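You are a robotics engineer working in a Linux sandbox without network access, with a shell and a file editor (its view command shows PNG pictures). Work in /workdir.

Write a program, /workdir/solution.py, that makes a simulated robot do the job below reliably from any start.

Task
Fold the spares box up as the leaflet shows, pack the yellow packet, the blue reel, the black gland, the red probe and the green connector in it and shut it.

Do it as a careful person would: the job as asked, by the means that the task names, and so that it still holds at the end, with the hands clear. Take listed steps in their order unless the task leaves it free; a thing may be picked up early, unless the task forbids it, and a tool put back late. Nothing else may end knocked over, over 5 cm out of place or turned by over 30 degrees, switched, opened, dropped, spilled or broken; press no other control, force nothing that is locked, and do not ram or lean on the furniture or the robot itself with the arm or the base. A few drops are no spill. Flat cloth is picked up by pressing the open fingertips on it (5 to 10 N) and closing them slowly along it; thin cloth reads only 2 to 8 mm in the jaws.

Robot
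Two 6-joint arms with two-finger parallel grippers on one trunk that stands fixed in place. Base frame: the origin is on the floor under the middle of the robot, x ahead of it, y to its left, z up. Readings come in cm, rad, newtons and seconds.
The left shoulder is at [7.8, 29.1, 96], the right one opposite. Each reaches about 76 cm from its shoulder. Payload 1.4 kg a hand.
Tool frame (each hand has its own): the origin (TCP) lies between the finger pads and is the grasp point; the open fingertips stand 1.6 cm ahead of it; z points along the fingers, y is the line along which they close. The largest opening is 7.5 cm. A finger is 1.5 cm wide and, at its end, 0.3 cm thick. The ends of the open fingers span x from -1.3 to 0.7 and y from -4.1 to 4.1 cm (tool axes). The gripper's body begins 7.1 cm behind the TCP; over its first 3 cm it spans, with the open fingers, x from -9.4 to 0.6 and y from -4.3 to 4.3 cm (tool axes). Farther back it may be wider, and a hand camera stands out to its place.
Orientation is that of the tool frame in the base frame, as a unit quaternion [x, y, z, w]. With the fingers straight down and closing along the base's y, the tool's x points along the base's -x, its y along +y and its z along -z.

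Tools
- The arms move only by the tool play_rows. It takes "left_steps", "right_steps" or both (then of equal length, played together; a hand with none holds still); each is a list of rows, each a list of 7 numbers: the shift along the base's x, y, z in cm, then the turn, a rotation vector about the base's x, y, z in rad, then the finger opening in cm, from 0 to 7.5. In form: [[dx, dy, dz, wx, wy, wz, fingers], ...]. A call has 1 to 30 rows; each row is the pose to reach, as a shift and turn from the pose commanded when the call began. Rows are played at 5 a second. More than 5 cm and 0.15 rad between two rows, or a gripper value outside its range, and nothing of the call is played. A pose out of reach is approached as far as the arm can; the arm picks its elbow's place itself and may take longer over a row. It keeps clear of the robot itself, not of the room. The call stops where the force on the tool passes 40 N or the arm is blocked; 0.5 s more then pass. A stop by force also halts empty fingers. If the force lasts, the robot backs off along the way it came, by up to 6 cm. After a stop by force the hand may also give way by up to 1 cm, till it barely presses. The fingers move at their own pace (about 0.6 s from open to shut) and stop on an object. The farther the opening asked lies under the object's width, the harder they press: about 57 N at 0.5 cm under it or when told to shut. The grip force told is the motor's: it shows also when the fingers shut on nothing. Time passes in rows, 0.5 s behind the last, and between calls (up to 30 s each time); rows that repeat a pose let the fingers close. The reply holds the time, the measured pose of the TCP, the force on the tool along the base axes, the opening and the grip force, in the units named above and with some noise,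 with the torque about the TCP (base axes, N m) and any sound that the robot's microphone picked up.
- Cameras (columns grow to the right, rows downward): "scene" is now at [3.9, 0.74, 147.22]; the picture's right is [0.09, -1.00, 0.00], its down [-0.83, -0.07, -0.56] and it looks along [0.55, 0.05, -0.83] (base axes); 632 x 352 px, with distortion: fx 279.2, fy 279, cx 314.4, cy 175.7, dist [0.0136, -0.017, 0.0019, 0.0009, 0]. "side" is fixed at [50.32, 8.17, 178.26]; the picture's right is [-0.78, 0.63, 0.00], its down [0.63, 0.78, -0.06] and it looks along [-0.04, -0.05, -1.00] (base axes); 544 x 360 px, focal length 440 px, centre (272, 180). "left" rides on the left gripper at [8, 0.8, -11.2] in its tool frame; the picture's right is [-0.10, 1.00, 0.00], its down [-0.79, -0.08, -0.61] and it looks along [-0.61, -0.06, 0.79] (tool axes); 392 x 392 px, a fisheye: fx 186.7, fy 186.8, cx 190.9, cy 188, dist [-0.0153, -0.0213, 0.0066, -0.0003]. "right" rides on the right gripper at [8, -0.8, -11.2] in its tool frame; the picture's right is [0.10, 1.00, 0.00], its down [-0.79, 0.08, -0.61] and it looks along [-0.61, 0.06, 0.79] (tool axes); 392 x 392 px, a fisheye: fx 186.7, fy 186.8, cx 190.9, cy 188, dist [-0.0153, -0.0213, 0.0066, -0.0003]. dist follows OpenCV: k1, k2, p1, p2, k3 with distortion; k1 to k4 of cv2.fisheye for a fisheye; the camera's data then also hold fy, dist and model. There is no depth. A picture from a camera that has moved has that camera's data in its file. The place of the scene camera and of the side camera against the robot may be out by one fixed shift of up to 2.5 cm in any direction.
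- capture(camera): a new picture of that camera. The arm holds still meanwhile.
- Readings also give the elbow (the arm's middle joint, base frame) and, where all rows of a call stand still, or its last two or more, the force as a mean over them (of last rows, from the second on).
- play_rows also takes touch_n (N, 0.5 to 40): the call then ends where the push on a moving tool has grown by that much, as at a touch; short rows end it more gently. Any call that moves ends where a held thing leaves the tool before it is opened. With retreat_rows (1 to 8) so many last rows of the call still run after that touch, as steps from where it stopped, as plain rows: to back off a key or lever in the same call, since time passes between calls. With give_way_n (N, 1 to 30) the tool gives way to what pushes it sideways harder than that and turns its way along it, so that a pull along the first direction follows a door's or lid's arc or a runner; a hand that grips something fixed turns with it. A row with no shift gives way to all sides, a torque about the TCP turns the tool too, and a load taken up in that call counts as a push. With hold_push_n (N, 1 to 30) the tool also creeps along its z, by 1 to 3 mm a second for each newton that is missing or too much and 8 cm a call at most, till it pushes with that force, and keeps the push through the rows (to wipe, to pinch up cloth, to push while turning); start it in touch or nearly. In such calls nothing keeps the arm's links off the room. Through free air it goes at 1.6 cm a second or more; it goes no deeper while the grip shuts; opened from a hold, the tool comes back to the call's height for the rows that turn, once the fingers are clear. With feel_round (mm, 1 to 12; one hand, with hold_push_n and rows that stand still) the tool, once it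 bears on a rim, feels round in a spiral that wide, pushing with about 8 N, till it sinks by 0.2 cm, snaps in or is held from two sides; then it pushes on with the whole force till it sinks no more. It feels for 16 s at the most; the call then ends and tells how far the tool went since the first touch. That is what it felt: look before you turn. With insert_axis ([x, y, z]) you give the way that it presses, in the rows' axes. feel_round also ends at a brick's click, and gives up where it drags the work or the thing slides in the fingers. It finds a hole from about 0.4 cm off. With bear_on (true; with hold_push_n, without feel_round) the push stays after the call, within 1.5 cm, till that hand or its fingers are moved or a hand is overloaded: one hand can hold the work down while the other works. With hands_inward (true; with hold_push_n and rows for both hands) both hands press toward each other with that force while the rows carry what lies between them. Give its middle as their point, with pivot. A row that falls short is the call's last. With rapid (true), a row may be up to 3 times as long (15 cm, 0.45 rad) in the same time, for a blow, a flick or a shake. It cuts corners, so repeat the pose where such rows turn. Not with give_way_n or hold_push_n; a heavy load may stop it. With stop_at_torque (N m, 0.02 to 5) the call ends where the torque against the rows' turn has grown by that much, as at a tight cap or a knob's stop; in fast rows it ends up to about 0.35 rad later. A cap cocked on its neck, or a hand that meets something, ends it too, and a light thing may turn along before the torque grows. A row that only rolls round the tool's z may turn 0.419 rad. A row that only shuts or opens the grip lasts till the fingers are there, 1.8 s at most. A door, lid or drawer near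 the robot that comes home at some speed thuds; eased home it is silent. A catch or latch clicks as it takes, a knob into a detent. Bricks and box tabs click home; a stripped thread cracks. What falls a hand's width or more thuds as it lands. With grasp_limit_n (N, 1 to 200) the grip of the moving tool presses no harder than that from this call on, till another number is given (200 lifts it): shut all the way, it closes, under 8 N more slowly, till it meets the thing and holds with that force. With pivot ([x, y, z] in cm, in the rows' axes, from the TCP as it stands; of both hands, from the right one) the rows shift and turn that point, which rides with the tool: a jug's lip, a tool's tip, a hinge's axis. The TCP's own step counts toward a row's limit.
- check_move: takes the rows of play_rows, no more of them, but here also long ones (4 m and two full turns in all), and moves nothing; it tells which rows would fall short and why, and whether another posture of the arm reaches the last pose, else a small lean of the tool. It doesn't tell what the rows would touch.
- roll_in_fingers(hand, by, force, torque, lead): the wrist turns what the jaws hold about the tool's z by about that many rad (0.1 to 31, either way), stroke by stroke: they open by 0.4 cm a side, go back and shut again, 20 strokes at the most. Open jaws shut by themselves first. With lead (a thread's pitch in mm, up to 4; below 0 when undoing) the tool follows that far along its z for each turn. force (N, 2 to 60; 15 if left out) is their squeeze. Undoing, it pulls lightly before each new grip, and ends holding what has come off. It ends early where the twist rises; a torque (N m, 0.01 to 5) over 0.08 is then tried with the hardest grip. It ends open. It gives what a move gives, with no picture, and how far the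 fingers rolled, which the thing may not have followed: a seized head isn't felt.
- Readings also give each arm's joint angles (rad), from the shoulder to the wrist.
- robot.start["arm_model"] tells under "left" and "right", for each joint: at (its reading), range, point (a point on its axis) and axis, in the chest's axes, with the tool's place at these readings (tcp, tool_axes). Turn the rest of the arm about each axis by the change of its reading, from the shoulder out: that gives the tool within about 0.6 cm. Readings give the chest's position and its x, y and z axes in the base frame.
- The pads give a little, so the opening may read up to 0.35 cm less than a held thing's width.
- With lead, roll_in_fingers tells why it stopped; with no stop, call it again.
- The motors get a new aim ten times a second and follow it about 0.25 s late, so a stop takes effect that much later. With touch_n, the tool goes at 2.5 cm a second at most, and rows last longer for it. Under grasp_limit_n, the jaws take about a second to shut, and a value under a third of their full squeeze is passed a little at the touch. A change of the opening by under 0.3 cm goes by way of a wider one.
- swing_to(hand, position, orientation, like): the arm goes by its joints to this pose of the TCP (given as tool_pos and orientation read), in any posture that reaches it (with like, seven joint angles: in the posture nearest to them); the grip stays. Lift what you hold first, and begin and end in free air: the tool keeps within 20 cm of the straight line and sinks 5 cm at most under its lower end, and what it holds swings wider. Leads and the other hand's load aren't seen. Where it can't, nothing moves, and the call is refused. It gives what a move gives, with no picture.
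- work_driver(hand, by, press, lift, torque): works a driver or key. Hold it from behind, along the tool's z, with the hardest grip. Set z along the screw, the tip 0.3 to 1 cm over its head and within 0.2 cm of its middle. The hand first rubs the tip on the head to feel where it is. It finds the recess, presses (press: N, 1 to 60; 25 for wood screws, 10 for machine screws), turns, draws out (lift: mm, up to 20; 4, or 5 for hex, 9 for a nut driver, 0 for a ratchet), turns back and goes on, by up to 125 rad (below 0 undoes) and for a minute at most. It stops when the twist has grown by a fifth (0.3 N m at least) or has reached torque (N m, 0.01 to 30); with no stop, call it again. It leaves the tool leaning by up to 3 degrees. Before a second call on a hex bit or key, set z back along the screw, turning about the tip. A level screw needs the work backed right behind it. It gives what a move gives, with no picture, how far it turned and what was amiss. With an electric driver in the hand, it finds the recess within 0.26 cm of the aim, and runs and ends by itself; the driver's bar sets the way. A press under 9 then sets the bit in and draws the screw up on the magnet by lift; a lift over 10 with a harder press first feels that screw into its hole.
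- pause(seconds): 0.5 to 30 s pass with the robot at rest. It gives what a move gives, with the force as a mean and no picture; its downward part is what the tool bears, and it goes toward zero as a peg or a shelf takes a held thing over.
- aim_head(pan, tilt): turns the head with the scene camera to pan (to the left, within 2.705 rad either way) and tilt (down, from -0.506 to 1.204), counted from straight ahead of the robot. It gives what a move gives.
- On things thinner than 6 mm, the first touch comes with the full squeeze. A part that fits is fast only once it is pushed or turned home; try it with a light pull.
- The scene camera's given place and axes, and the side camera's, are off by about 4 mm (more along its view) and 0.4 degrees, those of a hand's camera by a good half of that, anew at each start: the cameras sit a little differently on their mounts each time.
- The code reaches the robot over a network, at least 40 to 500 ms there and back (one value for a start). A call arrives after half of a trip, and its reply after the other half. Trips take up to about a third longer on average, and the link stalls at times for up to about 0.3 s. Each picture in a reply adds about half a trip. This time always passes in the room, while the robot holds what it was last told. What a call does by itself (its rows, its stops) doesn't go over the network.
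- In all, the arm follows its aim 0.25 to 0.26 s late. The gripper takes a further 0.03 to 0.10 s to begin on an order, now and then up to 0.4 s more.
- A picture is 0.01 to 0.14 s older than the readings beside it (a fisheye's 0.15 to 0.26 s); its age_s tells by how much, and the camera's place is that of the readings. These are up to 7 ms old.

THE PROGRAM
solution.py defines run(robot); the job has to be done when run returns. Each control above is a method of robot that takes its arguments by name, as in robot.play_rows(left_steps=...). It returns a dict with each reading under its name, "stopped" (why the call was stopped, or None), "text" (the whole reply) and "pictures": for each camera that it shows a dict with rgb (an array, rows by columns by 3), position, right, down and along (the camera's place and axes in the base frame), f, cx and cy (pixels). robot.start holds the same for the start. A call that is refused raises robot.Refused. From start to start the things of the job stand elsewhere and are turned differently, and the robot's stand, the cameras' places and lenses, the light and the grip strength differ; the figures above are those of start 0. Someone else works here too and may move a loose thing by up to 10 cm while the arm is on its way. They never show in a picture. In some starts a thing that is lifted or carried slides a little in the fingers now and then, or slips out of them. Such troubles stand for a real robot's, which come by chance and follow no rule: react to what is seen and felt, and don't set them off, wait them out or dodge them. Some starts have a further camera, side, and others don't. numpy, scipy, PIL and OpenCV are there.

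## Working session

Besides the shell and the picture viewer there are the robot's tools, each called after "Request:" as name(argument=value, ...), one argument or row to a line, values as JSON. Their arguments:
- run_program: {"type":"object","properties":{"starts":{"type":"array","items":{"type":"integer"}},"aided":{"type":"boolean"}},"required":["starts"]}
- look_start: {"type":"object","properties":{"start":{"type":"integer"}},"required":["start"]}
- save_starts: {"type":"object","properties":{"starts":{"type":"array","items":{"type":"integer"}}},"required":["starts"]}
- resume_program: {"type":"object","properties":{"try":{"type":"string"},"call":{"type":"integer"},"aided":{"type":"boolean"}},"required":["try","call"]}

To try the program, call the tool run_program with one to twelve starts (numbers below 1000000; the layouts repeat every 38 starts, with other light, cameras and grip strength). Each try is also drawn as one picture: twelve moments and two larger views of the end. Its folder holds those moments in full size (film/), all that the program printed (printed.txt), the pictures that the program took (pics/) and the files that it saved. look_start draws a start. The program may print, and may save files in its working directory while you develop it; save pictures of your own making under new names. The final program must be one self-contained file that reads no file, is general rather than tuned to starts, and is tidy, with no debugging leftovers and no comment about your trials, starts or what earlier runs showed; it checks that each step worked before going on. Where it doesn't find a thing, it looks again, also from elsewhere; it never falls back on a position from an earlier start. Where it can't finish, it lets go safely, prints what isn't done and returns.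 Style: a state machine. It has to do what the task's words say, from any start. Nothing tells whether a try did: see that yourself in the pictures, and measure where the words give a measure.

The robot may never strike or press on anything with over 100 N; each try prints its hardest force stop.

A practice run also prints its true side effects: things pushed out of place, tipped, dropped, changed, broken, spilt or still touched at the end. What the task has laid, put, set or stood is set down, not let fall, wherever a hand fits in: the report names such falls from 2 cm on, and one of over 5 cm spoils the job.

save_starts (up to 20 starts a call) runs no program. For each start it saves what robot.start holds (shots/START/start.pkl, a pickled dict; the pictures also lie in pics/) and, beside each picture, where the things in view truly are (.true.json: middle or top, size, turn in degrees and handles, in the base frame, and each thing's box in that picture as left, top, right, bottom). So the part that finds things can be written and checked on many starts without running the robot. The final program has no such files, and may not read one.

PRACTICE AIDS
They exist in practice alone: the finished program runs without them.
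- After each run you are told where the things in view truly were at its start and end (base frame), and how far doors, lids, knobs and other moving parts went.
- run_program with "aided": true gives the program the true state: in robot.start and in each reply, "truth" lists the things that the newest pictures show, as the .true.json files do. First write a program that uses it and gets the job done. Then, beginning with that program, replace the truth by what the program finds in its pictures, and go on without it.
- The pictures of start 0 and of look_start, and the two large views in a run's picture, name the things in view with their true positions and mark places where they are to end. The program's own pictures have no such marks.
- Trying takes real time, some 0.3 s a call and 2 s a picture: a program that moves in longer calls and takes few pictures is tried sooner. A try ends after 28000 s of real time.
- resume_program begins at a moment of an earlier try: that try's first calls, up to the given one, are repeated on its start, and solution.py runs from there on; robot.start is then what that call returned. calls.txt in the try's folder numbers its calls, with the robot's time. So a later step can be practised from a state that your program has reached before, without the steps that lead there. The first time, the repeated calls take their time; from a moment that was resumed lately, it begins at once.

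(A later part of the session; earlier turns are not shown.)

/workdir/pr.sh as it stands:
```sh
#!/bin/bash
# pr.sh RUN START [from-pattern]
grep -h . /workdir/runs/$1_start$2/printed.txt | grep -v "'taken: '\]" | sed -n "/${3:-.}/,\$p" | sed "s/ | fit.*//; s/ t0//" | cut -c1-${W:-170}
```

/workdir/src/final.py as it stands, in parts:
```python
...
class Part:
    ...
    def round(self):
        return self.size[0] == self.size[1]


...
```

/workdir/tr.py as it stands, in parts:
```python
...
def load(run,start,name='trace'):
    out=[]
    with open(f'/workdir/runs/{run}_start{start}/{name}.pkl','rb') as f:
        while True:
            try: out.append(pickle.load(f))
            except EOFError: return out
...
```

Request:
run_program(
  starts=[218,195,204,65,67,71,66,68,74],
  aided=true,
)

```text
start 218: the program ran to its end; ended at 932 s after 469 calls; force stops 1, the hardest at 40 N; side effects: none; picture: runs/078_start218/film.png
truly, at the start (base frame, cm): spares box middle [45.1, -7.0, 72.1], turned 158.0 degrees; yellow packet middle [47.0, 17.0, 73.0], turned -159.0 degrees; spares box inside top [45.0, -7.2, 72.3], turned 158.0 degrees; blue reel middle [58.6, 15.5, 72.9], turned -73.0 degrees; black gland middle [63.8, 5.6, 73.1], turned -42.0 degrees; red probe middle [26.4, -29.4, 73.0], turned -173.0 degrees; green connector middle [58.0, -27.9, 73.0], turned 4.0 degrees; spares box right back ear middle [30.6, -11.6, 72.1], turned to 0.0 degrees (shut 90.0, open 0.0); spares box right lid wing middle [28.0, -20.9, 72.1], turned to 0.0 degrees (shut 90.0, open 0.0); spares box back wall middle [41.4, -16.1, 72.1], turned to -0.0 degrees (shut 90.0, open 0.0); spares box lid middle [37.9, -24.6, 72.1], turned to -0.0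 degrees (shut 90.0, open 0.0); spares box right side middle [34.2, -2.6, 72.1], turned to 0.0 degrees (shut 90.0, open 0.0); spares box lid flap middle [34.6, -32.7, 72.1], turned to -0.0 degrees (shut 90.0, open 0.0); spares box left lid wing middle [47.7, -28.9, 72.1], turned to 0.0 degrees (shut 90.0, open 0.0); spares box right front ear middle [37.9, 6.4, 72.1], turned to -0.0 degrees (shut 90.0, open 0.0); spares box left back ear middle [52.3, -20.4, 72.1], turned to 0.0 degrees (shut 90.0, open 0.0)
truly, at the end (base frame, cm): spares box middle [40.0, 1.1, 72.1], turned -178.0 degrees; yellow packet middle [53.0, 25.0, 73.0], turned 174.0 degrees; spares box inside top [40.0, 0.9, 72.3], turned -178.0 degrees; blue reel middle [58.6, 15.5, 72.9], turned -73.0 degrees; black gland middle [53.7, -37.6, 73.1], turned -99.0 degrees; red probe middle [31.5, -42.0, 73.0], turned 64.0 degrees; green connector middle [58.0, -27.9, 73.0], turned 4.0 degrees; spares box lid flap middle [41.0, -26.6, 72.2], turned to 0.1 degrees (shut 90.0, open 0.0); spares box wall top middle [39.7, 7.9, 77.3], turned to 81.7 degrees (shut 90.0, open 0.0); spares box right lid wing middle [30.1, -18.6, 72.2], turned to 0.4 degrees (shut 90.0, open 0.0); spares box right front ear middle [33.5, 7.7, 74.7], turned to 89.6 degrees (shut 90.0, open 0.0); spares box front wall middle [39.7, 8.3, 74.7], turned to 89.5 degrees (shut 90.0, open 0.0); spares box lid middle [40.7, -17.8, 72.2], turned to -0.2 degrees (shut 90.0, open 0.0); spares box inner wall middle [39.7, 7.5, 74.8], turned to 97.4 degrees (shut 90.0, open 0.0); spares box left front ear middle [46.0, 8.2, 74.7], turned to 89.6 degrees (shut 90.0, open 0.0); spares box left lid wing middle [51.3, -17.7, 72.2], turned to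 0.2 degrees (shut 90.0, open 0.0)
truly, parts that move: spares box right back ear turns from 90 (shut) to 0 (open) degrees: 0 at the start, -30.1 to 171.8 on the way, 92.3 at the end; spares box right lid wing turns from 90 (shut) to 0 (open) degrees: 0 at the start, 0 to 0.5 on the way, 0.4 at the end; spares box back wall turns from 90 (shut) to 0 (open) degrees: -0 at the start, -0.3 to 1.2 on the way, 0.1 at the end; spares box lid turns from 90 (shut) to 0 (open) degrees: -0 at the start, -0.3 to -0 on the way, -0.2 at the end; spares box right side turns from 90 (shut) to 0 (open) degrees: 0 at the start, 0 to 148.9 on the way, 89.9 at the end; spares box lid flap turns from 90 (shut) to 0 (open) degrees: -0 at the start, -0 to 0.2 on the way, 0.1 at the end; spares box left lid wing turns from 90 (shut) to 0 (open) degrees: 0 at the start, 0 to 0.3 on the way, 0.2 at the end; spares box right front ear turns from 90 (shut) to 0 (open) degrees: -0 at the start, -29.6 to 171.5 on the way, 89.6 at the end

start 195: the program ran to its end; ended at 1047 s after 508 calls; force stops 2, the hardest at 40 N; side effects: none; picture: runs/078_start195/film.png
truly, at the start (base frame, cm): spares box middle [50.6, 13.8, 72.1], turned -163.0 degrees; yellow packet middle [39.4, 38.5, 73.0], turned 49.0 degrees; spares box inside top [50.6, 13.7, 72.3], turned -163.0 degrees; blue reel middle [62.8, 36.3, 72.9], turned 166.0 degrees; black gland middle [49.1, 39.6, 73.1], turned 152.0 degrees; red probe middle [69.8, -17.1, 73.0], turned -120.0 degrees; green connector middle [63.1, -26.0, 73.0], turned 92.0 degrees; surge arrester socket middle [42.0, -48.5, 74.3], turned -83.0 degrees; spares box right front ear middle [36.5, 19.7, 72.1], turned to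 -0.0 degrees (shut 90.0, open 0.0); black plug-in fuse middle [40.0, -56.0, 73.1], turned -86.0 degrees; spares box inner wall middle [46.1, 28.6, 72.1], turned to -0.0 degrees (shut 90.0, open 0.0); spares box wall top middle [46.9, 25.9, 72.1], turned to -0.0 degrees (shut 90.0, open 0.0); spares box right side middle [39.4, 10.4, 72.1], turned to 0.0 degrees (shut 90.0, open 0.0); spares box front wall middle [47.7, 23.1, 72.1], turned to -0.0 degrees (shut 90.0, open 0.0); red plug-in fuse middle [40.0, -62.0, 73.1], turned -98.0 degrees; black fuse holder middle [55.0, -50.5, 75.1], turned -94.0 degrees
truly, at the end (base frame, cm): spares box middle [40.8, -0.4, 72.1], turned -179.0 degrees; yellow packet middle [39.4, 38.5, 73.0], turned 49.0 degrees; spares box inside top [40.8, -0.6, 72.3], turned -179.0 degrees; blue reel middle [62.8, 36.3, 72.9], turned 166.0 degrees; black gland middle [49.1, 39.6, 73.1], turned 152.0 degrees; red probe middle [56.3, -31.3, 73.0], turned -85.0 degrees; green connector middle [52.2, -40.5, 73.0], turned 78.0 degrees; spares box lid flap middle [41.1, -28.1, 72.2], turned to 0.2 degrees (shut 90.0, open 0.0); spares box wall top middle [40.8, 6.4, 77.3], turned to 80.5 degrees (shut 90.0, open 0.0); spares box right lid wing middle [30.4, -19.8, 72.2], turned to 0.4 degrees (shut 90.0, open 0.0); spares box right front ear middle [34.6, 6.4, 74.7], turned to 89.6 degrees (shut 90.0, open 0.0); spares box lid middle [41.0, -19.3, 72.2], turned to -0.1 degrees (shut 90.0, open 0.0); spares box front wall middle [40.8, 6.8, 74.7], turned to 89.5 degrees (shut 90.0, open 0.0); spares box inner wall middle [40.8, 6.1, 74.9], turned to 98.6 degrees (shut 90.0, open 0.0); surge arrester socket middle [42.0, -48.5, 74.3], turned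 -83.0 degrees; spares box left front ear middle [47.0, 6.5, 74.7], turned to 89.6 degrees (shut 90.0, open 0.0)
truly, parts that move: spares box right front ear turns from 90 (shut) to 0 (open) degrees: -0 at the start, -28.8 to 170.9 on the way, 89.6 at the end; spares box inner wall turns from 90 (shut) to 0 (open) degrees: -0 at the start, -1 to 113.3 on the way, 98.6 at the end; spares box wall top turns from 90 (shut) to 0 (open) degrees: -0 at the start, -0.1 to 98.3 on the way, 80.5 at the end; spares box right side turns from 90 (shut) to 0 (open) degrees: 0 at the start, 0 to 148.7 on the way, 90.4 at the end; spares box front wall turns from 90 (shut) to 0 (open) degrees: -0 at the start, -0.1 to 90.7 on the way, 89.5 at the end; spares box back wall turns from 90 (shut) to 0 (open) degrees: -0 at the start, -0.4 to 1.1 on the way, 0.1 at the end; spares box right back ear turns from 90 (shut) to 0 (open) degrees: 0 at the start, -29.2 to 172 on the way, 94.2 at the end; spares box left front ear turns from 90 (shut) to 0 (open) degrees: -0 at the start, -21.4 to 171.6 on the way, 89.6 at the end

start 204: the program ran to its end; ended at 732 s after 388 calls; force stops 0; side effects: none; picture: runs/078_start204/film.png
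truly, at the start (base frame, cm): spares box middle [45.1, 1.4, 72.1], turned 150.0 degrees; yellow packet middle [38.1, 34.6, 73.0], turned 33.0 degrees; spares box inside top [45.0, 1.3, 72.3], turned 150.0 degrees; blue reel middle [62.4, 20.0, 72.9], turned 6.0 degrees; black gland middle [53.9, 32.3, 73.1], turned -126.0 degrees; red probe middle [50.7, -39.0, 73.0], turned -110.0 degrees; green connector middle [65.4, -8.7, 73.0], turned 115.0 degrees; spares box right front ear middle [39.9, 15.7, 72.1], turned to -0.0 degrees (shut 90.0, open 0.0); spares box right side middle [35.0, 7.3, 72.1], turned to -0.0 degrees (shut 90.0, open 0.0); surge arrester socket middle [42.0, -58.5, 74.3], turned -83.0 degrees; spares box wall top middle [51.4, 12.3, 72.1], turned to -0.0 degrees (shut 90.0, open 0.0); spares box front wall middle [50.0, 9.8, 72.1], turned to -0.0 degrees (shut 90.0, open 0.0); spares box inner wall middle [52.9, 14.8, 72.1], turned to -0.0 degrees (shut 90.0, open 0.0); spares box lid flap middle [31.1, -22.5, 72.1], turned to 0.0 degrees (shut 90.0, open 0.0); spares box right back ear middle [30.1, -1.0, 72.1], turned to 0.0 degrees (shut 90.0, open 0.0); black plug-in fuse middle [40.0, -66.0, 73.1], turned -86.0 degrees
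truly, at the end (base frame, cm): spares box middle [40.9, 0.1, 72.1], turned -179.0 degrees; yellow packet middle [38.1, 34.6, 73.0], turned 33.0 degrees; spares box inside top [40.9, -0.1, 72.3], turned -179.0 degrees; blue reel middle [62.4, 20.0, 72.9], turned 6.0 degrees; black gland middle [53.9, 32.3, 73.1], turned -126.0 degrees; red probe middle [50.7, -39.0, 73.0], turned -110.0 degrees; green connector middle [55.2, -29.5, 73.0], turned 90.0 degrees; spares box lid flap middle [41.6, -27.6, 72.2], turned to 0.2 degrees (shut 90.0, open 0.0); spares box wall top middle [40.7, 7.0, 77.3], turned to 81.9 degrees (shut 90.0, open 0.0); spares box right lid wing middle [30.8, -19.4, 72.2], turned to 0.3 degrees (shut 90.0, open 0.0); spares box right front ear middle [34.5, 6.8, 74.7], turned to 89.6 degrees (shut 90.0, open 0.0); spares box front wall middle [40.7, 7.3, 74.7], turned to 89.5 degrees (shut 90.0, open 0.0); spares box lid middle [41.4, -18.8, 72.2], turned to -0.2 degrees (shut 90.0, open 0.0); spares box inner wall middle [40.8, 6.6, 74.8], turned to 97.2 degrees (shut 90.0, open 0.0); spares box left front ear middle [46.9, 7.1, 74.7], turned to 89.6 degrees (shut 90.0, open 0.0); spares box right side middle [31.8, -0.1, 74.7], turned to 90.5 degrees (shut 90.0, open 0.0)
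truly, parts that move: spares box right front ear turns from 90 (shut) to 0 (open) degrees: -0 at the start, -29.6 to 172 on the way, 89.6 at the end; spares box right side turns from 90 (shut) to 0 (open) degrees: -0 at the start, -0 to 148.9 on the way, 90.5 at the end; spares box wall top turns from 90 (shut) to 0 (open) degrees: -0 at the start, -0.2 to 97.9 on the way, 81.9 at the end; spares box front wall turns from 90 (shut) to 0 (open) degrees: -0 at the start, -0.2 to 90.6 on the way, 89.5 at the end; spares box inner wall turns from 90 (shut) to 0 (open) degrees: -0 at the start, -1.4 to 112.3 on the way, 97.2 at the end; spares box lid flap turns from 90 (shut) to 0 (open) degrees: 0 at the start, 0 to 0.3 on the way, 0.2 at the end; spares box right back ear turns from 90 (shut) to 0 (open) degrees: 0 at the start, -30.1 to 172 on the way, 91.7 at the end; spares box left lid wing turns from 90 (shut) to 0 (open) degrees: 0 at the start, 0 to 0.2 on the way, 0.2 at the end

start 65: the program ran to its end; ended at 574 s after 291 calls; force stops 1, the hardest at 40 N; side effects: none; picture: runs/078_start65/film.png
truly, at the start (base frame, cm): spares box middle [47.9, 10.5, 72.1], turned -170.0 degrees; yellow packet middle [34.3, 35.0, 73.0], turned 79.0 degrees; spares box inside top [48.0, 10.4, 72.3], turned -170.0 degrees; blue reel middle [64.6, 38.4, 72.9], turned -112.0 degrees; black gland middle [49.2, 35.3, 73.1], turned 127.0 degrees; red probe middle [54.0, -29.8, 73.0], turned -69.0 degrees; green connector middle [45.5, -38.1, 73.0], turned 150.0 degrees; surge arrester socket middle [37.0, -53.5, 74.3], turned -83.0 degrees; black plug-in fuse middle [35.0, -61.0, 73.1], turned -86.0 degrees; black fuse holder middle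 [50.0, -55.5, 75.1], turned -94.0 degrees; red plug-in fuse middle [35.0, -67.0, 73.1], turned -98.0 degrees; red fuse holder middle [50.0, -61.5, 75.1], turned -85.0 degrees; spares box right lid wing middle [40.7, -10.2, 72.1], turned to 0.0 degrees (shut 90.0, open 0.0); spares box inner wall middle [45.3, 25.8, 72.1], turned to -0.0 degrees (shut 90.0, open 0.0); spares box lid flap middle [52.6, -16.7, 72.1], turned to 0.0 degrees (shut 90.0, open 0.0)
truly, at the end (base frame, cm): spares box middle [39.8, 0.2, 72.1], turned -176.0 degrees; yellow packet middle [34.3, 35.0, 73.0], turned 79.0 degrees; spares box inside top [39.8, 0.0, 72.3], turned -176.0 degrees; blue reel middle [64.6, 38.4, 72.9], turned -112.0 degrees; black gland middle [49.2, 35.3, 73.1], turned 127.0 degrees; red probe middle [54.0, -29.8, 73.0], turned -69.0 degrees; green connector middle [45.5, -38.1, 73.0], turned 150.0 degrees; spares box lid flap middle [41.5, -27.4, 72.2], turned to 0.2 degrees (shut 90.0, open 0.0); spares box wall top middle [39.4, 7.0, 77.3], turned to 80.3 degrees (shut 90.0, open 0.0); spares box right lid wing middle [30.4, -19.7, 72.2], turned to 0.2 degrees (shut 90.0, open 0.0); spares box right front ear middle [33.2, 6.6, 74.7], turned to 89.6 degrees (shut 90.0, open 0.0); spares box front wall middle [39.4, 7.3, 74.7], turned to 89.5 degrees (shut 90.0, open 0.0); spares box inner wall middle [39.4, 6.6, 74.9], turned to 98.8 degrees (shut 90.0, open 0.0); spares box lid middle [41.0, -18.7, 72.2], turned to -0.1 degrees (shut 90.0, open 0.0); spares box left front ear middle [45.6, 7.4, 74.7], turned to 89.6 degrees (shut 90.0, open 0.0); spares box right back ear middle [34.0, -7.0, 74.7], turned to 90.3 degrees (shut 90.0, open 0.0)
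truly, parts that move: spares box right lid wing turns from 90 (shut) to 0 (open) degrees: 0 at the start, 0 to 0.3 on the way, 0.2 at the end; spares box inner wall turns from 90 (shut) to 0 (open) degrees: -0 at the start, -0.7 to 112.8 on the way, 98.8 at the end; spares box lid flap turns from 90 (shut) to 0 (open) degrees: 0 at the start, 0 to 0.2 on the way, 0.2 at the end; spares box right front ear turns from 90 (shut) to 0 (open) degrees: -0 at the start, -32.6 to 171.2 on the way, 89.6 at the end; spares box wall top turns from 90 (shut) to 0 (open) degrees: -0 at the start, -0.1 to 98.3 on the way, 80.3 at the end; spares box front wall turns from 90 (shut) to 0 (open) degrees: -0 at the start, -0.2 to 90.7 on the way, 89.5 at the end; spares box lid turns from 90 (shut) to 0 (open) degrees: -0 at the start, -0.3 to 0.1 on the way, -0.1 at the end; spares box right back ear turns from 90 (shut) to 0 (open) degrees: 0 at the start, -33 to 172 on the way, 90.3 at the end

start 67: the program ran to its end; ended at 728 s after 353 calls; force stops 0; side effects: none; picture: runs/078_start67/film.png
truly, at the start (base frame, cm): spares box middle [45.7, -9.7, 72.1], turned -173.0 degrees; yellow packet middle [57.2, 13.2, 73.0], turned -139.0 degrees; spares box inside top [45.7, -9.8, 72.3], turned -173.0 degrees; blue reel middle [60.9, 21.1, 72.9], turned 78.0 degrees; black gland middle [39.0, 24.4, 73.1], turned 165.0 degrees; red probe middle [62.6, -42.2, 73.0], turned -105.0 degrees; green connector middle [33.2, -25.1, 73.0], turned -71.0 degrees; spares box right back ear middle [35.3, -20.7, 72.1], turned to 0.0 degrees (shut 90.0, open 0.0); spares box right side middle [34.1, -11.1, 72.1], turned to 0.0 degrees (shut 90.0, open 0.0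); spares box back wall middle [46.9, -19.3, 72.1], turned to -0.0 degrees (shut 90.0, open 0.0); spares box right lid wing middle [37.5, -30.0, 72.1], turned to 0.0 degrees (shut 90.0, open 0.0); spares box right front ear middle [32.9, -1.4, 72.1], turned to -0.0 degrees (shut 90.0, open 0.0); spares box lid middle [48.0, -28.4, 72.1], turned to -0.0 degrees (shut 90.0, open 0.0); spares box front wall middle [44.5, 0.0, 72.1], turned to -0.0 degrees (shut 90.0, open 0.0); spares box wall top middle [44.2, 2.9, 72.1], turned to -0.0 degrees (shut 90.0, open 0.0); spares box left back ear middle [58.5, -17.9, 72.1], turned to 0.0 degrees (shut 90.0, open 0.0)
truly, at the end (base frame, cm): spares box middle [40.1, 0.4, 72.1], turned -177.0 degrees; yellow packet middle [52.0, 24.4, 73.0], turned 174.0 degrees; spares box inside top [40.1, 0.2, 72.3], turned -177.0 degrees; blue reel middle [60.9, 21.1, 72.9], turned 78.0 degrees; black gland middle [36.5, -43.0, 73.1], turned 34.0 degrees; red probe middle [62.6, -42.2, 73.0], turned -105.0 degrees; green connector middle [45.2, -47.2, 73.0], turned 157.0 degrees; spares box lid flap middle [41.4, -27.2, 72.2], turned to 0.2 degrees (shut 90.0, open 0.0); spares box wall top middle [39.8, 7.3, 77.3], turned to 82.6 degrees (shut 90.0, open 0.0); spares box right lid wing middle [30.4, -19.3, 72.2], turned to 0.4 degrees (shut 90.0, open 0.0); spares box right front ear middle [33.6, 7.0, 74.7], turned to 89.6 degrees (shut 90.0, open 0.0); spares box front wall middle [39.8, 7.6, 74.7], turned to 89.5 degrees (shut 90.0, open 0.0); spares box lid middle [41.0, -18.5, 72.2], turned to -0.2 degrees (shut 90.0, open 0.0); spares box inner wall middle [39.8, 6.9, 74.8], turned to 96.5 degrees (shut 90.0, open 0.0); spares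 box left front ear middle [46.0, 7.5, 74.7], turned to 89.6 degrees (shut 90.0, open 0.0); spares box right side middle [31.0, 0.0, 74.7], turned to 90.4 degrees (shut 90.0, open 0.0)
truly, parts that move: spares box right back ear turns from 90 (shut) to 0 (open) degrees: 0 at the start, -32.5 to 172 on the way, 95.4 at the end; spares box right side turns from 90 (shut) to 0 (open) degrees: 0 at the start, 0 to 149.5 on the way, 90.4 at the end; spares box back wall turns from 90 (shut) to 0 (open) degrees: -0 at the start, -0.6 to 0.9 on the way, 0.2 at the end; spares box right lid wing turns from 90 (shut) to 0 (open) degrees: 0 at the start, 0 to 0.5 on the way, 0.4 at the end; spares box right front ear turns from 90 (shut) to 0 (open) degrees: -0 at the start, -32.1 to 172 on the way, 89.6 at the end; spares box lid turns from 90 (shut) to 0 (open) degrees: -0 at the start, -0.3 to 0.1 on the way, -0.2 at the end; spares box front wall turns from 90 (shut) to 0 (open) degrees: -0 at the start, -0.2 to 90.7 on the way, 89.5 at the end; spares box wall top turns from 90 (shut) to 0 (open) degrees: -0 at the start, -0.1 to 98.2 on the way, 82.6 at the end

start 71: the program ran to its end; ended at 694 s after 350 calls; force stops 0; side effects: none; picture: runs/078_start71/film.png
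truly, at the start (base frame, cm): spares box middle [39.9, 2.1, 72.1], turned -176.0 degrees; yellow packet middle [37.2, 27.1, 73.0], turned 24.0 degrees; spares box inside top [39.9, 1.9, 72.3], turned -176.0 degrees; blue reel middle [60.2, 26.9, 72.9], turned -42.0 degrees; black gland middle [33.8, 36.4, 73.1], turned 178.0 degrees; red probe middle [52.7, -43.5, 73.0], turned 3.0 degrees; green connector middle [60.2, -18.3, 73.0], turned -63.0 degrees; spares box right front ear middle [27.5, 11.0, 72.1], turned to -0.0 degrees (shut 90.0, open 0.0); spares box inner wall middle [38.8, 17.5, 72.1], turned to -0.0 degrees (shut 90.0, open 0.0); spares box wall top middle [39.0, 14.7, 72.1], turned to -0.0 degrees (shut 90.0, open 0.0); spares box front wall middle [39.2, 11.8, 72.1], turned to -0.0 degrees (shut 90.0, open 0.0); surge arrester socket middle [37.0, -58.5, 74.3], turned -83.0 degrees; spares box right side middle [28.2, 1.3, 72.1], turned to 0.0 degrees (shut 90.0, open 0.0); black plug-in fuse middle [35.0, -66.0, 73.1], turned -86.0 degrees; spares box left front ear middle [50.9, 12.7, 72.1], turned to -0.0 degrees (shut 90.0, open 0.0); spares box lid flap middle [41.9, -25.5, 72.1], turned to 0.0 degrees (shut 90.0, open 0.0)
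truly, at the end (base frame, cm): spares box middle [40.1, -0.2, 72.1], turned -179.0 degrees; yellow packet middle [44.7, 32.1, 73.0], turned 4.0 degrees; spares box inside top [40.1, -0.4, 72.3], turned -179.0 degrees; blue reel middle [60.2, 26.9, 72.9], turned -42.0 degrees; black gland middle [33.8, 36.4, 73.1], turned 178.0 degrees; red probe middle [52.7, -43.5, 73.0], turned 3.0 degrees; green connector middle [53.0, -32.0, 73.0], turned -95.0 degrees; spares box lid flap middle [40.7, -27.9, 72.2], turned to 0.2 degrees (shut 90.0, open 0.0); spares box wall top middle [40.0, 6.6, 77.3], turned to 81.8 degrees (shut 90.0, open 0.0); spares box right lid wing middle [29.9, -19.7, 72.2], turned to 0.3 degrees (shut 90.0, open 0.0); spares box right front ear middle [33.8, 6.5, 74.6], turned to 89.6 degrees (shut 90.0, open 0.0); spares box lid middle [40.5, -19.1, 72.2], turned to -0.1 degrees (shut 90.0, open 0.0); spares box front wall middle [40.0, 7.0, 74.7], turned to 89.5 degrees (shut 90.0, open 0.0); spares box inner wall middle [40.0, 6.3, 74.8], turned to 97.4 degrees (shut 90.0, open 0.0); spares box left front ear middle [46.2, 6.8, 74.7], turned to 89.6 degrees (shut 90.0, open 0.0); spares box left lid wing middle [51.2, -19.2, 72.2], turned to 0.2 degrees (shut 90.0, open 0.0)
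truly, parts that move: spares box right front ear turns from 90 (shut) to 0 (open) degrees: -0 at the start, -38.8 to 172 on the way, 89.6 at the end; spares box inner wall turns from 90 (shut) to 0 (open) degrees: -0 at the start, -1.1 to 111.9 on the way, 97.4 at the end; spares box wall top turns from 90 (shut) to 0 (open) degrees: -0 at the start, -0.1 to 97.4 on the way, 81.8 at the end; spares box front wall turns from 90 (shut) to 0 (open) degrees: -0 at the start, -0.2 to 90.8 on the way, 89.5 at the end; spares box right side turns from 90 (shut) to 0 (open) degrees: 0 at the start, 0 to 151.3 on the way, 91.1 at the end; spares box left front ear turns from 90 (shut) to 0 (open) degrees: -0 at the start, -19.4 to 170.9 on the way, 89.6 at the end; spares box lid flap turns from 90 (shut) to 0 (open) degrees: 0 at the start, 0 to 0.3 on the way, 0.2 at the end; spares box right lid wing turns from 90 (shut) to 0 (open) degrees: 0 at the start, 0 to 0.3 on the way, 0.3 at the end

start 66: the program ran to its end; ended at 990 s after 442 calls; force stops 0; side effects: none; picture: runs/078_start66/film.png
truly, at the start (base frame, cm): spares box middle [45.1, -7.0, 72.1], turned 158.0 degrees; yellow packet middle [47.0, 17.0, 73.0], turned -159.0 degrees; spares box inside top [45.0, -7.2, 72.3], turned 158.0 degrees; blue reel middle [58.6, 15.5, 72.9], turned -73.0 degrees; black gland middle [63.8, 5.6, 73.1], turned -42.0 degrees; red probe middle [26.4, -29.4, 73.0], turned -173.0 degrees; green connector middle [58.0, -27.9, 73.0], turned 4.0 degrees; spares box right lid wing middle [28.0, -20.9, 72.1], turned to 0.0 degrees (shut 90.0, open 0.0); spares box right back ear middle [30.6, -11.6, 72.1], turned to 0.0 degrees (shut 90.0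, open 0.0); spares box lid middle [37.9, -24.6, 72.1], turned to -0.0 degrees (shut 90.0, open 0.0); spares box back wall middle [41.4, -16.1, 72.1], turned to -0.0 degrees (shut 90.0, open 0.0); spares box right side middle [34.2, -2.6, 72.1], turned to 0.0 degrees (shut 90.0, open 0.0); spares box lid flap middle [34.6, -32.7, 72.1], turned to -0.0 degrees (shut 90.0, open 0.0); spares box left lid wing middle [47.7, -28.9, 72.1], turned to 0.0 degrees (shut 90.0, open 0.0); spares box left back ear middle [52.3, -20.4, 72.1], turned to 0.0 degrees (shut 90.0, open 0.0); spares box right front ear middle [37.9, 6.4, 72.1], turned to -0.0 degrees (shut 90.0, open 0.0)
truly, at the end (base frame, cm): spares box middle [40.4, 0.0, 72.1], turned -178.0 degrees; yellow packet middle [52.1, 22.9, 73.0], turned 71.0 degrees; spares box inside top [40.4, -0.1, 72.3], turned -178.0 degrees; blue reel middle [58.6, 15.5, 72.9], turned -73.0 degrees; black gland middle [54.5, -37.2, 73.1], turned -101.0 degrees; red probe middle [31.8, -42.9, 73.0], turned 65.0 degrees; green connector middle [58.0, -27.9, 73.0], turned 4.0 degrees; spares box lid flap middle [41.5, -27.6, 72.2], turned to 0.2 degrees (shut 90.0, open 0.0); spares box wall top middle [40.2, 6.9, 77.3], turned to 81.5 degrees (shut 90.0, open 0.0); spares box right lid wing middle [30.6, -19.6, 72.2], turned to 0.4 degrees (shut 90.0, open 0.0); spares box front wall middle [40.1, 7.2, 74.7], turned to 89.5 degrees (shut 90.0, open 0.0); spares box inner wall middle [40.2, 6.5, 74.8], turned to 97.6 degrees (shut 90.0, open 0.0); spares box lid middle [41.2, -18.9, 72.2], turned to -0.2 degrees (shut 90.0, open 0.0); spares box right side middle [31.3, -0.3, 74.7], turned to 89.9 degrees (shut 90.0, open 0.0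); spares box left lid wing middle [51.8, -18.8, 72.2], turned to 0.2 degrees (shut 90.0, open 0.0); spares box right back ear middle [34.4, -6.9, 74.7], turned to 92.5 degrees (shut 90.0, open 0.0)
truly, parts that move: spares box right lid wing turns from 90 (shut) to 0 (open) degrees: 0 at the start, 0 to 0.4 on the way, 0.4 at the end; spares box right back ear turns from 90 (shut) to 0 (open) degrees: 0 at the start, -34.3 to 168.2 on the way, 92.5 at the end; spares box lid turns from 90 (shut) to 0 (open) degrees: -0 at the start, -0.3 to 0.1 on the way, -0.2 at the end; spares box back wall turns from 90 (shut) to 0 (open) degrees: -0 at the start, -0.5 to 1.4 on the way, 0.1 at the end; spares box right side turns from 90 (shut) to 0 (open) degrees: 0 at the start, 0 to 150 on the way, 89.9 at the end; spares box lid flap turns from 90 (shut) to 0 (open) degrees: -0 at the start, -0 to 0.2 on the way, 0.2 at the end; spares box left lid wing turns from 90 (shut) to 0 (open) degrees: 0 at the start, 0 to 0.2 on the way, 0.2 at the end; spares box left back ear turns from 90 (shut) to 0 (open) degrees: 0 at the start, -21 to 172 on the way, 93.6 at the end

start 68: the program ran to its end; ended at 872 s after 394 calls; force stops 0; side effects: none; picture: runs/078_start68/film.png
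truly, at the start (base frame, cm): spares box middle [37.3, -3.8, 72.1], turned 168.0 degrees; yellow packet middle [35.8, 24.9, 73.0], turned 142.0 degrees; spares box inside top [37.2, -4.0, 72.3], turned 168.0 degrees; blue reel middle [56.6, 12.8, 72.9], turned 41.0 degrees; black gland middle [54.0, 25.3, 73.1], turned 27.0 degrees; red probe middle [35.3, -57.1, 73.0], turned -58.0 degrees; green connector middle [28.9, -39.9, 73.0], turned 113.0 degrees; spares box lid middle [33.2, -22.3, 72.1], turned to -0.0 degrees (shut 90.0, open 0.0); spares box right front ear middle [28.0, 8.2, 72.1], turned to -0.0 degrees (shut 90.0, open 0.0); spares box front wall middle [39.4, 5.7, 72.1], turned to -0.0 degrees (shut 90.0, open 0.0); spares box wall top middle [40.0, 8.5, 72.1], turned to -0.0 degrees (shut 90.0, open 0.0); spares box lid flap middle [31.3, -30.8, 72.1], turned to 0.0 degrees (shut 90.0, open 0.0); spares box inner wall middle [40.6, 11.3, 72.1], turned to -0.0 degrees (shut 90.0, open 0.0); spares box back wall middle [35.2, -13.3, 72.1], turned to -0.0 degrees (shut 90.0, open 0.0); spares box right lid wing middle [22.8, -20.3, 72.1], turned to 0.0 degrees (shut 90.0, open 0.0); spares box left lid wing middle [43.5, -24.9, 72.1], turned to 0.0 degrees (shut 90.0, open 0.0)
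truly, at the end (base frame, cm): spares box middle [39.9, 0.3, 72.2], turned -178.0 degrees; yellow packet middle [25.7, 26.5, 73.0], turned 101.0 degrees; spares box inside top [39.9, 0.1, 72.3], turned -178.0 degrees; blue reel middle [55.8, 15.8, 72.9], turned 35.0 degrees; black gland middle [50.4, 23.1, 73.1], turned -7.0 degrees; red probe middle [35.3, -57.1, 73.0], turned -58.0 degrees; green connector middle [28.9, -39.9, 73.0], turned 113.0 degrees; spares box lid flap middle [40.9, -27.4, 72.2], turned to 0.2 degrees (shut 90.0, open 0.0); spares box wall top middle [39.6, 7.1, 77.3], turned to 80.0 degrees (shut 90.0, open 0.0); spares box right lid wing middle [30.0, -19.3, 72.2], turned to 0.2 degrees (shut 90.0, open 0.0); spares box right front ear middle [33.4, 6.9, 74.7], turned to 89.6 degrees (shut 90.0, open 0.0); spares box front wall middle [39.6, 7.5, 74.7], turned to 89.5 degrees (shut 90.0, open 0.0); spares box lid middle [40.6, -18.6, 72.2], turned to -0.1 degrees (shut 90.0, open 0.0); spares box inner wall middle [39.6, 6.8, 74.9], turned to 99.1 degrees (shut 90.0, open 0.0); spares box left front ear middle [45.9, 7.4, 74.7], turned to 89.6 degrees (shut 90.0, open 0.0); spares box right side middle [30.7, 0.0, 74.7], turned to 89.8 degrees (shut 90.0, open 0.0)
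truly, parts that move: spares box lid turns from 90 (shut) to 0 (open) degrees: -0 at the start, -0.2 to 0.1 on the way, -0.1 at the end; spares box right front ear turns from 90 (shut) to 0 (open) degrees: -0 at the start, -30 to 172 on the way, 89.6 at the end; spares box front wall turns from 90 (shut) to 0 (open) degrees: -0 at the start, -0.2 to 90.5 on the way, 89.5 at the end; spares box wall top turns from 90 (shut) to 0 (open) degrees: -0 at the start, -0.1 to 97.8 on the way, 80 at the end; spares box lid flap turns from 90 (shut) to 0 (open) degrees: 0 at the start, 0 to 0.2 on the way, 0.2 at the end; spares box inner wall turns from 90 (shut) to 0 (open) degrees: -0 at the start, -0.3 to 113.2 on the way, 99.1 at the end; spares box back wall turns from 90 (shut) to 0 (open) degrees: -0 at the start, -0.8 to 2.4 on the way, 0.1 at the end; spares box right lid wing turns from 90 (shut) to 0 (open) degrees: 0 at the start, 0 to 0.3 on the way, 0.2 at the end

start 74: the program ran to its end; ended at 814 s after 421 calls; force stops 0; side effects: none; picture: runs/078_start74/film.png
truly, at the start (base frame, cm): spares box middle [50.0, -20.2, 72.1], turned -28.0 degrees; yellow packet middle [63.5, 19.6, 73.0], turned -40.0 degrees; spares box inside top [50.1, -20.1, 72.3], turned -28.0 degrees; blue reel middle [41.7, 5.9, 72.9], turned 10.0 degrees; black gland middle [40.6, 19.8, 73.1], turned 13.0 degrees; red probe middle [43.4, -52.9, 73.0], turned -30.0 degrees; green connector middle [33.3, -40.9, 73.0], turned -69.0 degrees; spares box left front ear middle [35.1, -23.4, 72.1], turned to -0.0 degrees (shut 90.0, open 0.0); spares box inner wall middle [42.8, -33.9, 72.1], turned to -0.0 degrees (shut 90.0, open 0.0); spares box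 wall top middle [44.1, -31.4, 72.1], turned to -0.0 degrees (shut 90.0, open 0.0); spares box left side middle [39.6, -14.8, 72.1], turned to 0.0 degrees (shut 90.0, open 0.0); spares box front wall middle [45.5, -28.8, 72.1], turned to -0.0 degrees (shut 90.0, open 0.0); spares box left back ear middle [44.1, -6.2, 72.1], turned to 0.0 degrees (shut 90.0, open 0.0); spares box right front ear middle [55.8, -34.3, 72.1], turned to -0.0 degrees (shut 90.0, open 0.0); spares box back wall middle [54.5, -11.6, 72.1], turned to -0.0 degrees (shut 90.0, open 0.0); spares box right side middle [60.4, -25.6, 72.1], turned to 0.0 degrees (shut 90.0, open 0.0)
truly, at the end (base frame, cm): spares box middle [38.9, -6.4, 72.1], turned -3.0 degrees; yellow packet middle [50.9, -46.2, 73.0], turned 161.0 degrees; spares box inside top [38.9, -6.2, 72.3], turned -3.0 degrees; blue reel middle [36.3, -60.0, 72.9], turned -34.0 degrees; black gland middle [54.1, 25.5, 73.1], turned 85.0 degrees; red probe middle [43.4, -52.9, 73.0], turned -30.0 degrees; green connector middle [33.3, -40.9, 73.0], turned -69.0 degrees; spares box wall top middle [38.6, -13.2, 77.3], turned to 80.6 degrees (shut 90.0, open 0.0); spares box lid flap middle [40.3, 21.3, 72.2], turned to 0.2 degrees (shut 90.0, open 0.0); spares box left lid wing middle [29.3, 13.4, 72.2], turned to 0.3 degrees (shut 90.0, open 0.0); spares box left front ear middle [32.3, -12.9, 74.7], turned to 89.6 degrees (shut 90.0, open 0.0); spares box front wall middle [38.5, -13.5, 74.7], turned to 89.5 degrees (shut 90.0, open 0.0); spares box inner wall middle [38.6, -12.8, 74.9], turned to 98.5 degrees (shut 90.0, open 0.0); spares box lid middle [39.9, 12.5, 72.2], turned to -0.2 degrees (shut 90.0, open 0.0); spares box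 right front ear middle [44.8, -13.5, 74.7], turned to 89.6 degrees (shut 90.0, open 0.0); spares box left side middle [29.8, -5.9, 74.7], turned to 89.9 degrees (shut 90.0, open 0.0)
truly, parts that move: spares box left front ear turns from 90 (shut) to 0 (open) degrees: -0 at the start, -30 to 171.2 on the way, 89.6 at the end; spares box inner wall turns from 90 (shut) to 0 (open) degrees: -0 at the start, -0.9 to 111.3 on the way, 98.5 at the end; spares box wall top turns from 90 (shut) to 0 (open) degrees: -0 at the start, -0.2 to 98.4 on the way, 80.6 at the end; spares box left side turns from 90 (shut) to 0 (open) degrees: 0 at the start, 0 to 149.1 on the way, 89.9 at the end; spares box front wall turns from 90 (shut) to 0 (open) degrees: -0 at the start, -0.2 to 90.5 on the way, 89.5 at the end; spares box left back ear turns from 90 (shut) to 0 (open) degrees: 0 at the start, -30.4 to 172 on the way, 92.9 at the end; spares box right front ear turns from 90 (shut) to 0 (open) degrees: -0 at the start, -16.3 to 172 on the way, 89.6 at the end; spares box back wall turns from 90 (shut) to 0 (open) degrees: -0 at the start, -0.4 to 1.7 on the way, 0.1 at the end
```

```bash
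cd /workdir && cp bak/p_n/../../runs/077_start210/solution.py solution.py; for s in 218 195 204 65 67 71 66 68 74; do echo "== $s"; grep -h STOP -B3 runs/078_start$s/printed.txt | grep -v '^ *<\|look' | cut -c1-130 | head -0; W=130 ./pr.sh 078 $s roll_front | sed 's/ @[0-9.,-]*//; s/ \[[^]]*,[^]]*\] \[[^]]*\]$//; s/LS=.. RS=.. //' | grep -v '^END\|^FINAL' | tr -s ' '; done
```

```text
== 218
roll_front 1 10
 arc o[-7.3 3.9] i[-3.4 6.7] FW=91 WT=57 IW=13 gap 4.88 f1
 rolled o[-7.5 2. ] i[-3.6 3.3] FW=88 WT=95 IW=29 gap 4.12 f1
 down o[-7.4 1.4] i[-4.8 1.3] FW=89 WT=97 IW=61 gap 2.60 f2
 ! 458 ['heard: click, click']
 stroked o[-7.4 0.2] i[-6.5 0.2] FW=90 WT=82 IW=98 gap 0.93 f6
 look 931s FW=90/90 WT=86/82 IW=96/97 
== 195
roll_front 1 10
 arc o[-7.2 3.9] i[-3.3 6.8] FW=91 WT=60 IW=10 gap 4.86 f2
 rolled o[-7.3 2.4] i[-3.3 3.7] FW=91 WT=98 IW=18 gap 4.18 f1
 down o[-7.3 1.5] i[-4.7 1.4] FW=90 WT=98 IW=59 gap 2.62 f1
 ! 497 ['heard: click, click']
 stroked o[-7.3 0.6] i[-6.4 0.6] FW=90 WT=81 IW=100 gap 0.92 f8
 look 1046s FW=88/90 WT=86/80 IW=100/99 
== 204
roll_front 1 10
 arc o[-7.3 3.9] i[-3.3 6.8] FW=91 WT=62 IW=12 gap 4.91 f2
 rolled o[-7.4 2.4] i[-3.4 3.6] FW=91 WT=98 IW=22 gap 4.14 f1
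 down o[-7.3 1.5] i[-4.7 1.5] FW=90 WT=97 IW=60 gap 2.57 f9
 ! 377 ['heard: click, click']
 stroked o[-7.4 0.4] i[-6.5 0.4] FW=90 WT=82 IW=98 gap 0.94 f5
 look 732s FW=88/90 WT=90/82 IW=93/97 
== 65
roll_front 1 10
 arc o[-7.1 3.9] i[-3.1 6.8] FW=91 WT=60 IW=10 gap 4.89 f2
recover
 look 510s FW=45/48 WT=22/32 IW=19/1 
roll_front 2 10
 arc o[-7.9 4.7] i[-3.9 7.3] FW=91 WT=52 IW=6 gap 4.80 f0
 regrip o[-7.3 3. ] i[-3.4 5.8] FW=91 WT=73 IW=10 gap 4.85 f1
 rolled o[-7.3 2.1] i[-3.4 3.3] FW=91 WT=98 IW=24 gap 4.17 f1
 STOP 269 row 3 (left hand): the held thing left the tool; the commanded pose i
 down o[-7.3 1.3] i[-4.7 1.3] FW=90 WT=97 IW=61 gap 2.62 f3
 ! 276 ['heard: click, click']
 stroked o[-7.4 0.3] i[-6.4 0.3] FW=90 WT=80 IW=100 gap 0.93 f6 [0.5, -2.3, 10.4] [-0.7, 1.7, 20.7
 look 574s FW=88/90 WT=94/80 IW=92/99 
== 67
roll_front 1 10
 arc o[-7.2 3.8] i[-3.3 6.7] FW=91 WT=54 IW=18 gap 4.84 f0
recover
 look 667s FW=52/49 WT=15/28 IW=15/7 
roll_front 2 10
 arc o[-8.1 4.6] i[-4. 7.3] FW=91 WT=46 IW=13 gap 4.88 f0
 regrip o[-7.3 3. ] i[-3.3 5.8] FW=91 WT=67 IW=17 gap 4.83 f0
 rolled o[-7.3 2.1] i[-3.4 3.3] FW=90 WT=97 IW=25 gap 4.09 f1
 down o[-7.3 1.4] i[-4.7 1.3] FW=90 WT=98 IW=59 gap 2.62 f2
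 ! 342 ['heard: click, click']
 stroked o[-7.3 0.2] i[-6.4 0.2] FW=90 WT=83 IW=97 gap 0.94 f4
 look 726s FW=88/90 WT=88/83 IW=96/96 
== 71
roll_front 1 10
 arc o[-7.3 3.9] i[-3.3 6.8] FW=91 WT=62 IW=11 gap 4.86 f2
recover
 look 626s FW=52/49 WT=15/32 IW=16/1 
roll_front 2 10
 arc o[-8.2 4.6] i[-4.2 7.2] FW=91 WT=55 IW=6 gap 4.88 f0
 rolled o[-7.3 2.3] i[-3.3 3.5] FW=90 WT=92 IW=30 gap 4.14 f2
 STOP 325 row 3 (left hand): the held thing left the tool; the commanded pose i
 STOP 327 row 5 (left hand): the held thing left the tool; the commanded pose i
 down o[-7.1 1.4] i[-4.6 1.4] FW=89 WT=97 IW=62 gap 2.49 f5
 ! 335 ['heard: click, click']
 stroked o[-7.2 0.7] i[-6.3 0.7] FW=90 WT=82 IW=98 gap 0.96 f6
 look 693s FW=90/90 WT=84/82 IW=100/97 RFE=100/90 
== 66
roll_front 1 10
 arc o[-7.7 5.1] i[-3.7 7.9] FW=90 WT=42 IW=13 gap 4.82 f0
 regrip o[-7.2 3.2] i[-3.2 6.1] FW=91 WT=64 IW=16 gap 4.92 f0
 rolled o[-7.6 2.2] i[-3.6 3.5] FW=90 WT=97 IW=25 gap 4.14 f1
 down o[-7.1 1.4] i[-4.5 1.3] FW=90 WT=98 IW=59 gap 2.60 f2
 look 933s FW=52/52 WT=42/56 IW=43/29 
roll_front 2 3
 arc o[-7.6 2.8] i[-3.7 5.9] FW=80 WT=66 IW=31 gap 5.04 f1
 rolled o[-7.9 1.6] i[-3.9 2.8] FW=87 WT=85 IW=52 gap 4.16 f1
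 down o[-7.4 1.2] i[-4.7 1.2] FW=89 WT=97 IW=62 gap 2.62 f2
 ! 431 ['heard: click, click']
 stroked o[-7.3 0.2] i[-6.4 0.2] FW=90 WT=82 IW=99 gap 0.95 f5
 look 988s FW=88/90 WT=86/82 IW=99/98 
== 68
roll_front 1 10
 arc o[-7.5 5.3] i[-3.5 8.1] FW=85 WT=53 IW=9 gap 4.88 f0
 regrip o[-7.5 3.1] i[-3.5 5.9] FW=84 WT=79 IW=12 gap 4.89 f2
 rolled o[-7.2 2.2] i[-3.5 3.3] FW=90 WT=98 IW=26 gap 3.88 f1
 down o[-7.2 1.5] i[-4.7 1.4] FW=89 WT=97 IW=60 gap 2.48 f8
 look 811s FW=50/50 WT=45/56 IW=45/30 
roll_front 2 3
 arc o[-7.7 2.7] i[-3.7 5.9] FW=79 WT=65 IW=33 gap 5.05 f1
 rolled o[-7.7 1.6] i[-3.7 2.8] FW=87 WT=84 IW=52 gap 4.13 f0
 down o[-7.1 1.2] i[-5.1 1.2] FW=89 WT=85 IW=77 gap 2.06 f24
 ! 383 ['heard: click, click']
 stroked o[-7.3 0.5] i[-6.4 0.5] FW=90 WT=80 IW=100 gap 0.92 f7 [0.1, -1.5, 9.4] [-0.1, -0.5, 20.6
 look 870s FW=88/90 WT=88/80 IW=96/99 
== 74
roll_front 1 10
 arc o[-7.6 4.9] i[-3.6 7.7] FW=88 WT=54 IW=8 gap 4.91 f1
 regrip o[-7.4 2.9] i[-3.4 5.8] FW=89 WT=78 IW=12 gap 4.96 f3
 rolled o[-7.3 2.1] i[-3.5 3.3] FW=90 WT=98 IW=27 gap 3.93 f3
 down o[-7.2 1.4] i[-4.6 1.4] FW=90 WT=98 IW=59 gap 2.63 f4
 look 763s FW=50/51 WT=46/56 IW=40/28 
roll_front 2 3
 arc o[-7.7 2.5] i[-3.8 5.7] FW=81 WT=70 IW=33 gap 5.02 f1
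 rolled o[-7.7 1.5] i[-3.8 2.7] FW=88 WT=89 IW=47 gap 4.12 f0
 down o[-7.4 1.1] i[-4.8 1.1] FW=89 WT=96 IW=63 gap 2.57 f11
 ! 410 ['heard: click, click']
 stroked o[-7.4 0.4] i[-6.5 0.4] FW=90 WT=81 IW=100 gap 0.92 f5
 look 813s FW=88/90 WT=94/81 IW=93/98 
```

```bash
cd /workdir && cat > q36.py <<'E'
from tr import *
import glob,sys
for d in sorted(glob.glob('runs/%s_start*'%sys.argv[1])):
    run,s=d[5:8],int(d.split('start')[1])
    T=load(run,s)
    for p,r in zip(T,T[1:]):
        if r['stop'] and 'left the tool' not in r['stop']: print(s,r['n'],r['who'][:5],r['stop'][11:75])
    R=[(r['n']-p['n'],round(r['t']-p['t'],1)) for p,r in zip(T,T[1:]) if 'roll_front' in r['who'] or 'free_hands' in r['who'] and r['t']>T[-1]['t']-130]
    print('   ',s,R[:8])
E
python3 q36.py 078
```

```text
195 302 ['go', 'pinch_up', 'g', 'start_crease', '<genexpr>'] row 5 (left hand): the force on the tool passed its limit at 40 
195 352 ['go', 'pinch_up', 'g', 'start_crease', '<genexpr>'] row 3 (left hand): the force on the tool passed its limit at 40 
    195 [(1, 5.2), (1, 1.8), (1, 5.6), (2, 2.5), (2, 1.9), (1, 1.9)]
    204 [(1, 5.1), (1, 1.5), (1, 5.5), (2, 1.9), (2, 1.8), (1, 1.1)]
218 326 ['go', 'pinch_up', 'g', 'start_crease', '<genexpr>'] row 4 (left hand): the force on the tool passed its limit at 40 
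    218 [(1, 5.3), (1, 1.6), (1, 5.3), (2, 2.3), (2, 1.6), (1, 1.7)]
65 55 ['go', 'pinch_up', 'g', 'start_crease', '<genexpr>'] row 2 (left hand): the force on the tool passed its limit at 40 
    65 [(1, 5.4), (1, 1.7), (1, 5.2), (2, 1.1), (1, 1.4), (1, 1.5), (1, 2.0), (1, 5.2)]
    66 [(1, 5.8), (1, 1.8), (1, 5.4), (2, 2.5), (2, 3.1), (2, 1.9), (1, 1.4), (1, 5.7)]
    67 [(1, 5.2), (1, 1.7), (1, 5.3), (2, 1.3), (1, 1.6), (1, 1.6), (1, 2.2), (1, 4.9)]
    68 [(1, 5.3), (1, 1.9), (1, 5.6), (2, 2.8), (2, 3.0), (2, 2.2), (1, 2.1), (1, 5.7)]
    71 [(1, 5.3), (1, 1.7), (1, 5.5), (2, 1.2), (1, 1.5), (1, 1.5), (1, 2.1), (1, 5.0)]
74 92 ['drag', 'g', 'bring', 'start_crease', '<genexpr>'] row 28 (left hand): the arm was blocked (hand on something outsi
    74 [(1, 5.4), (1, 1.6), (1, 5.1), (2, 2.0), (2, 2.4), (2, 2.0), (1, 1.0), (1, 5.4)]
```

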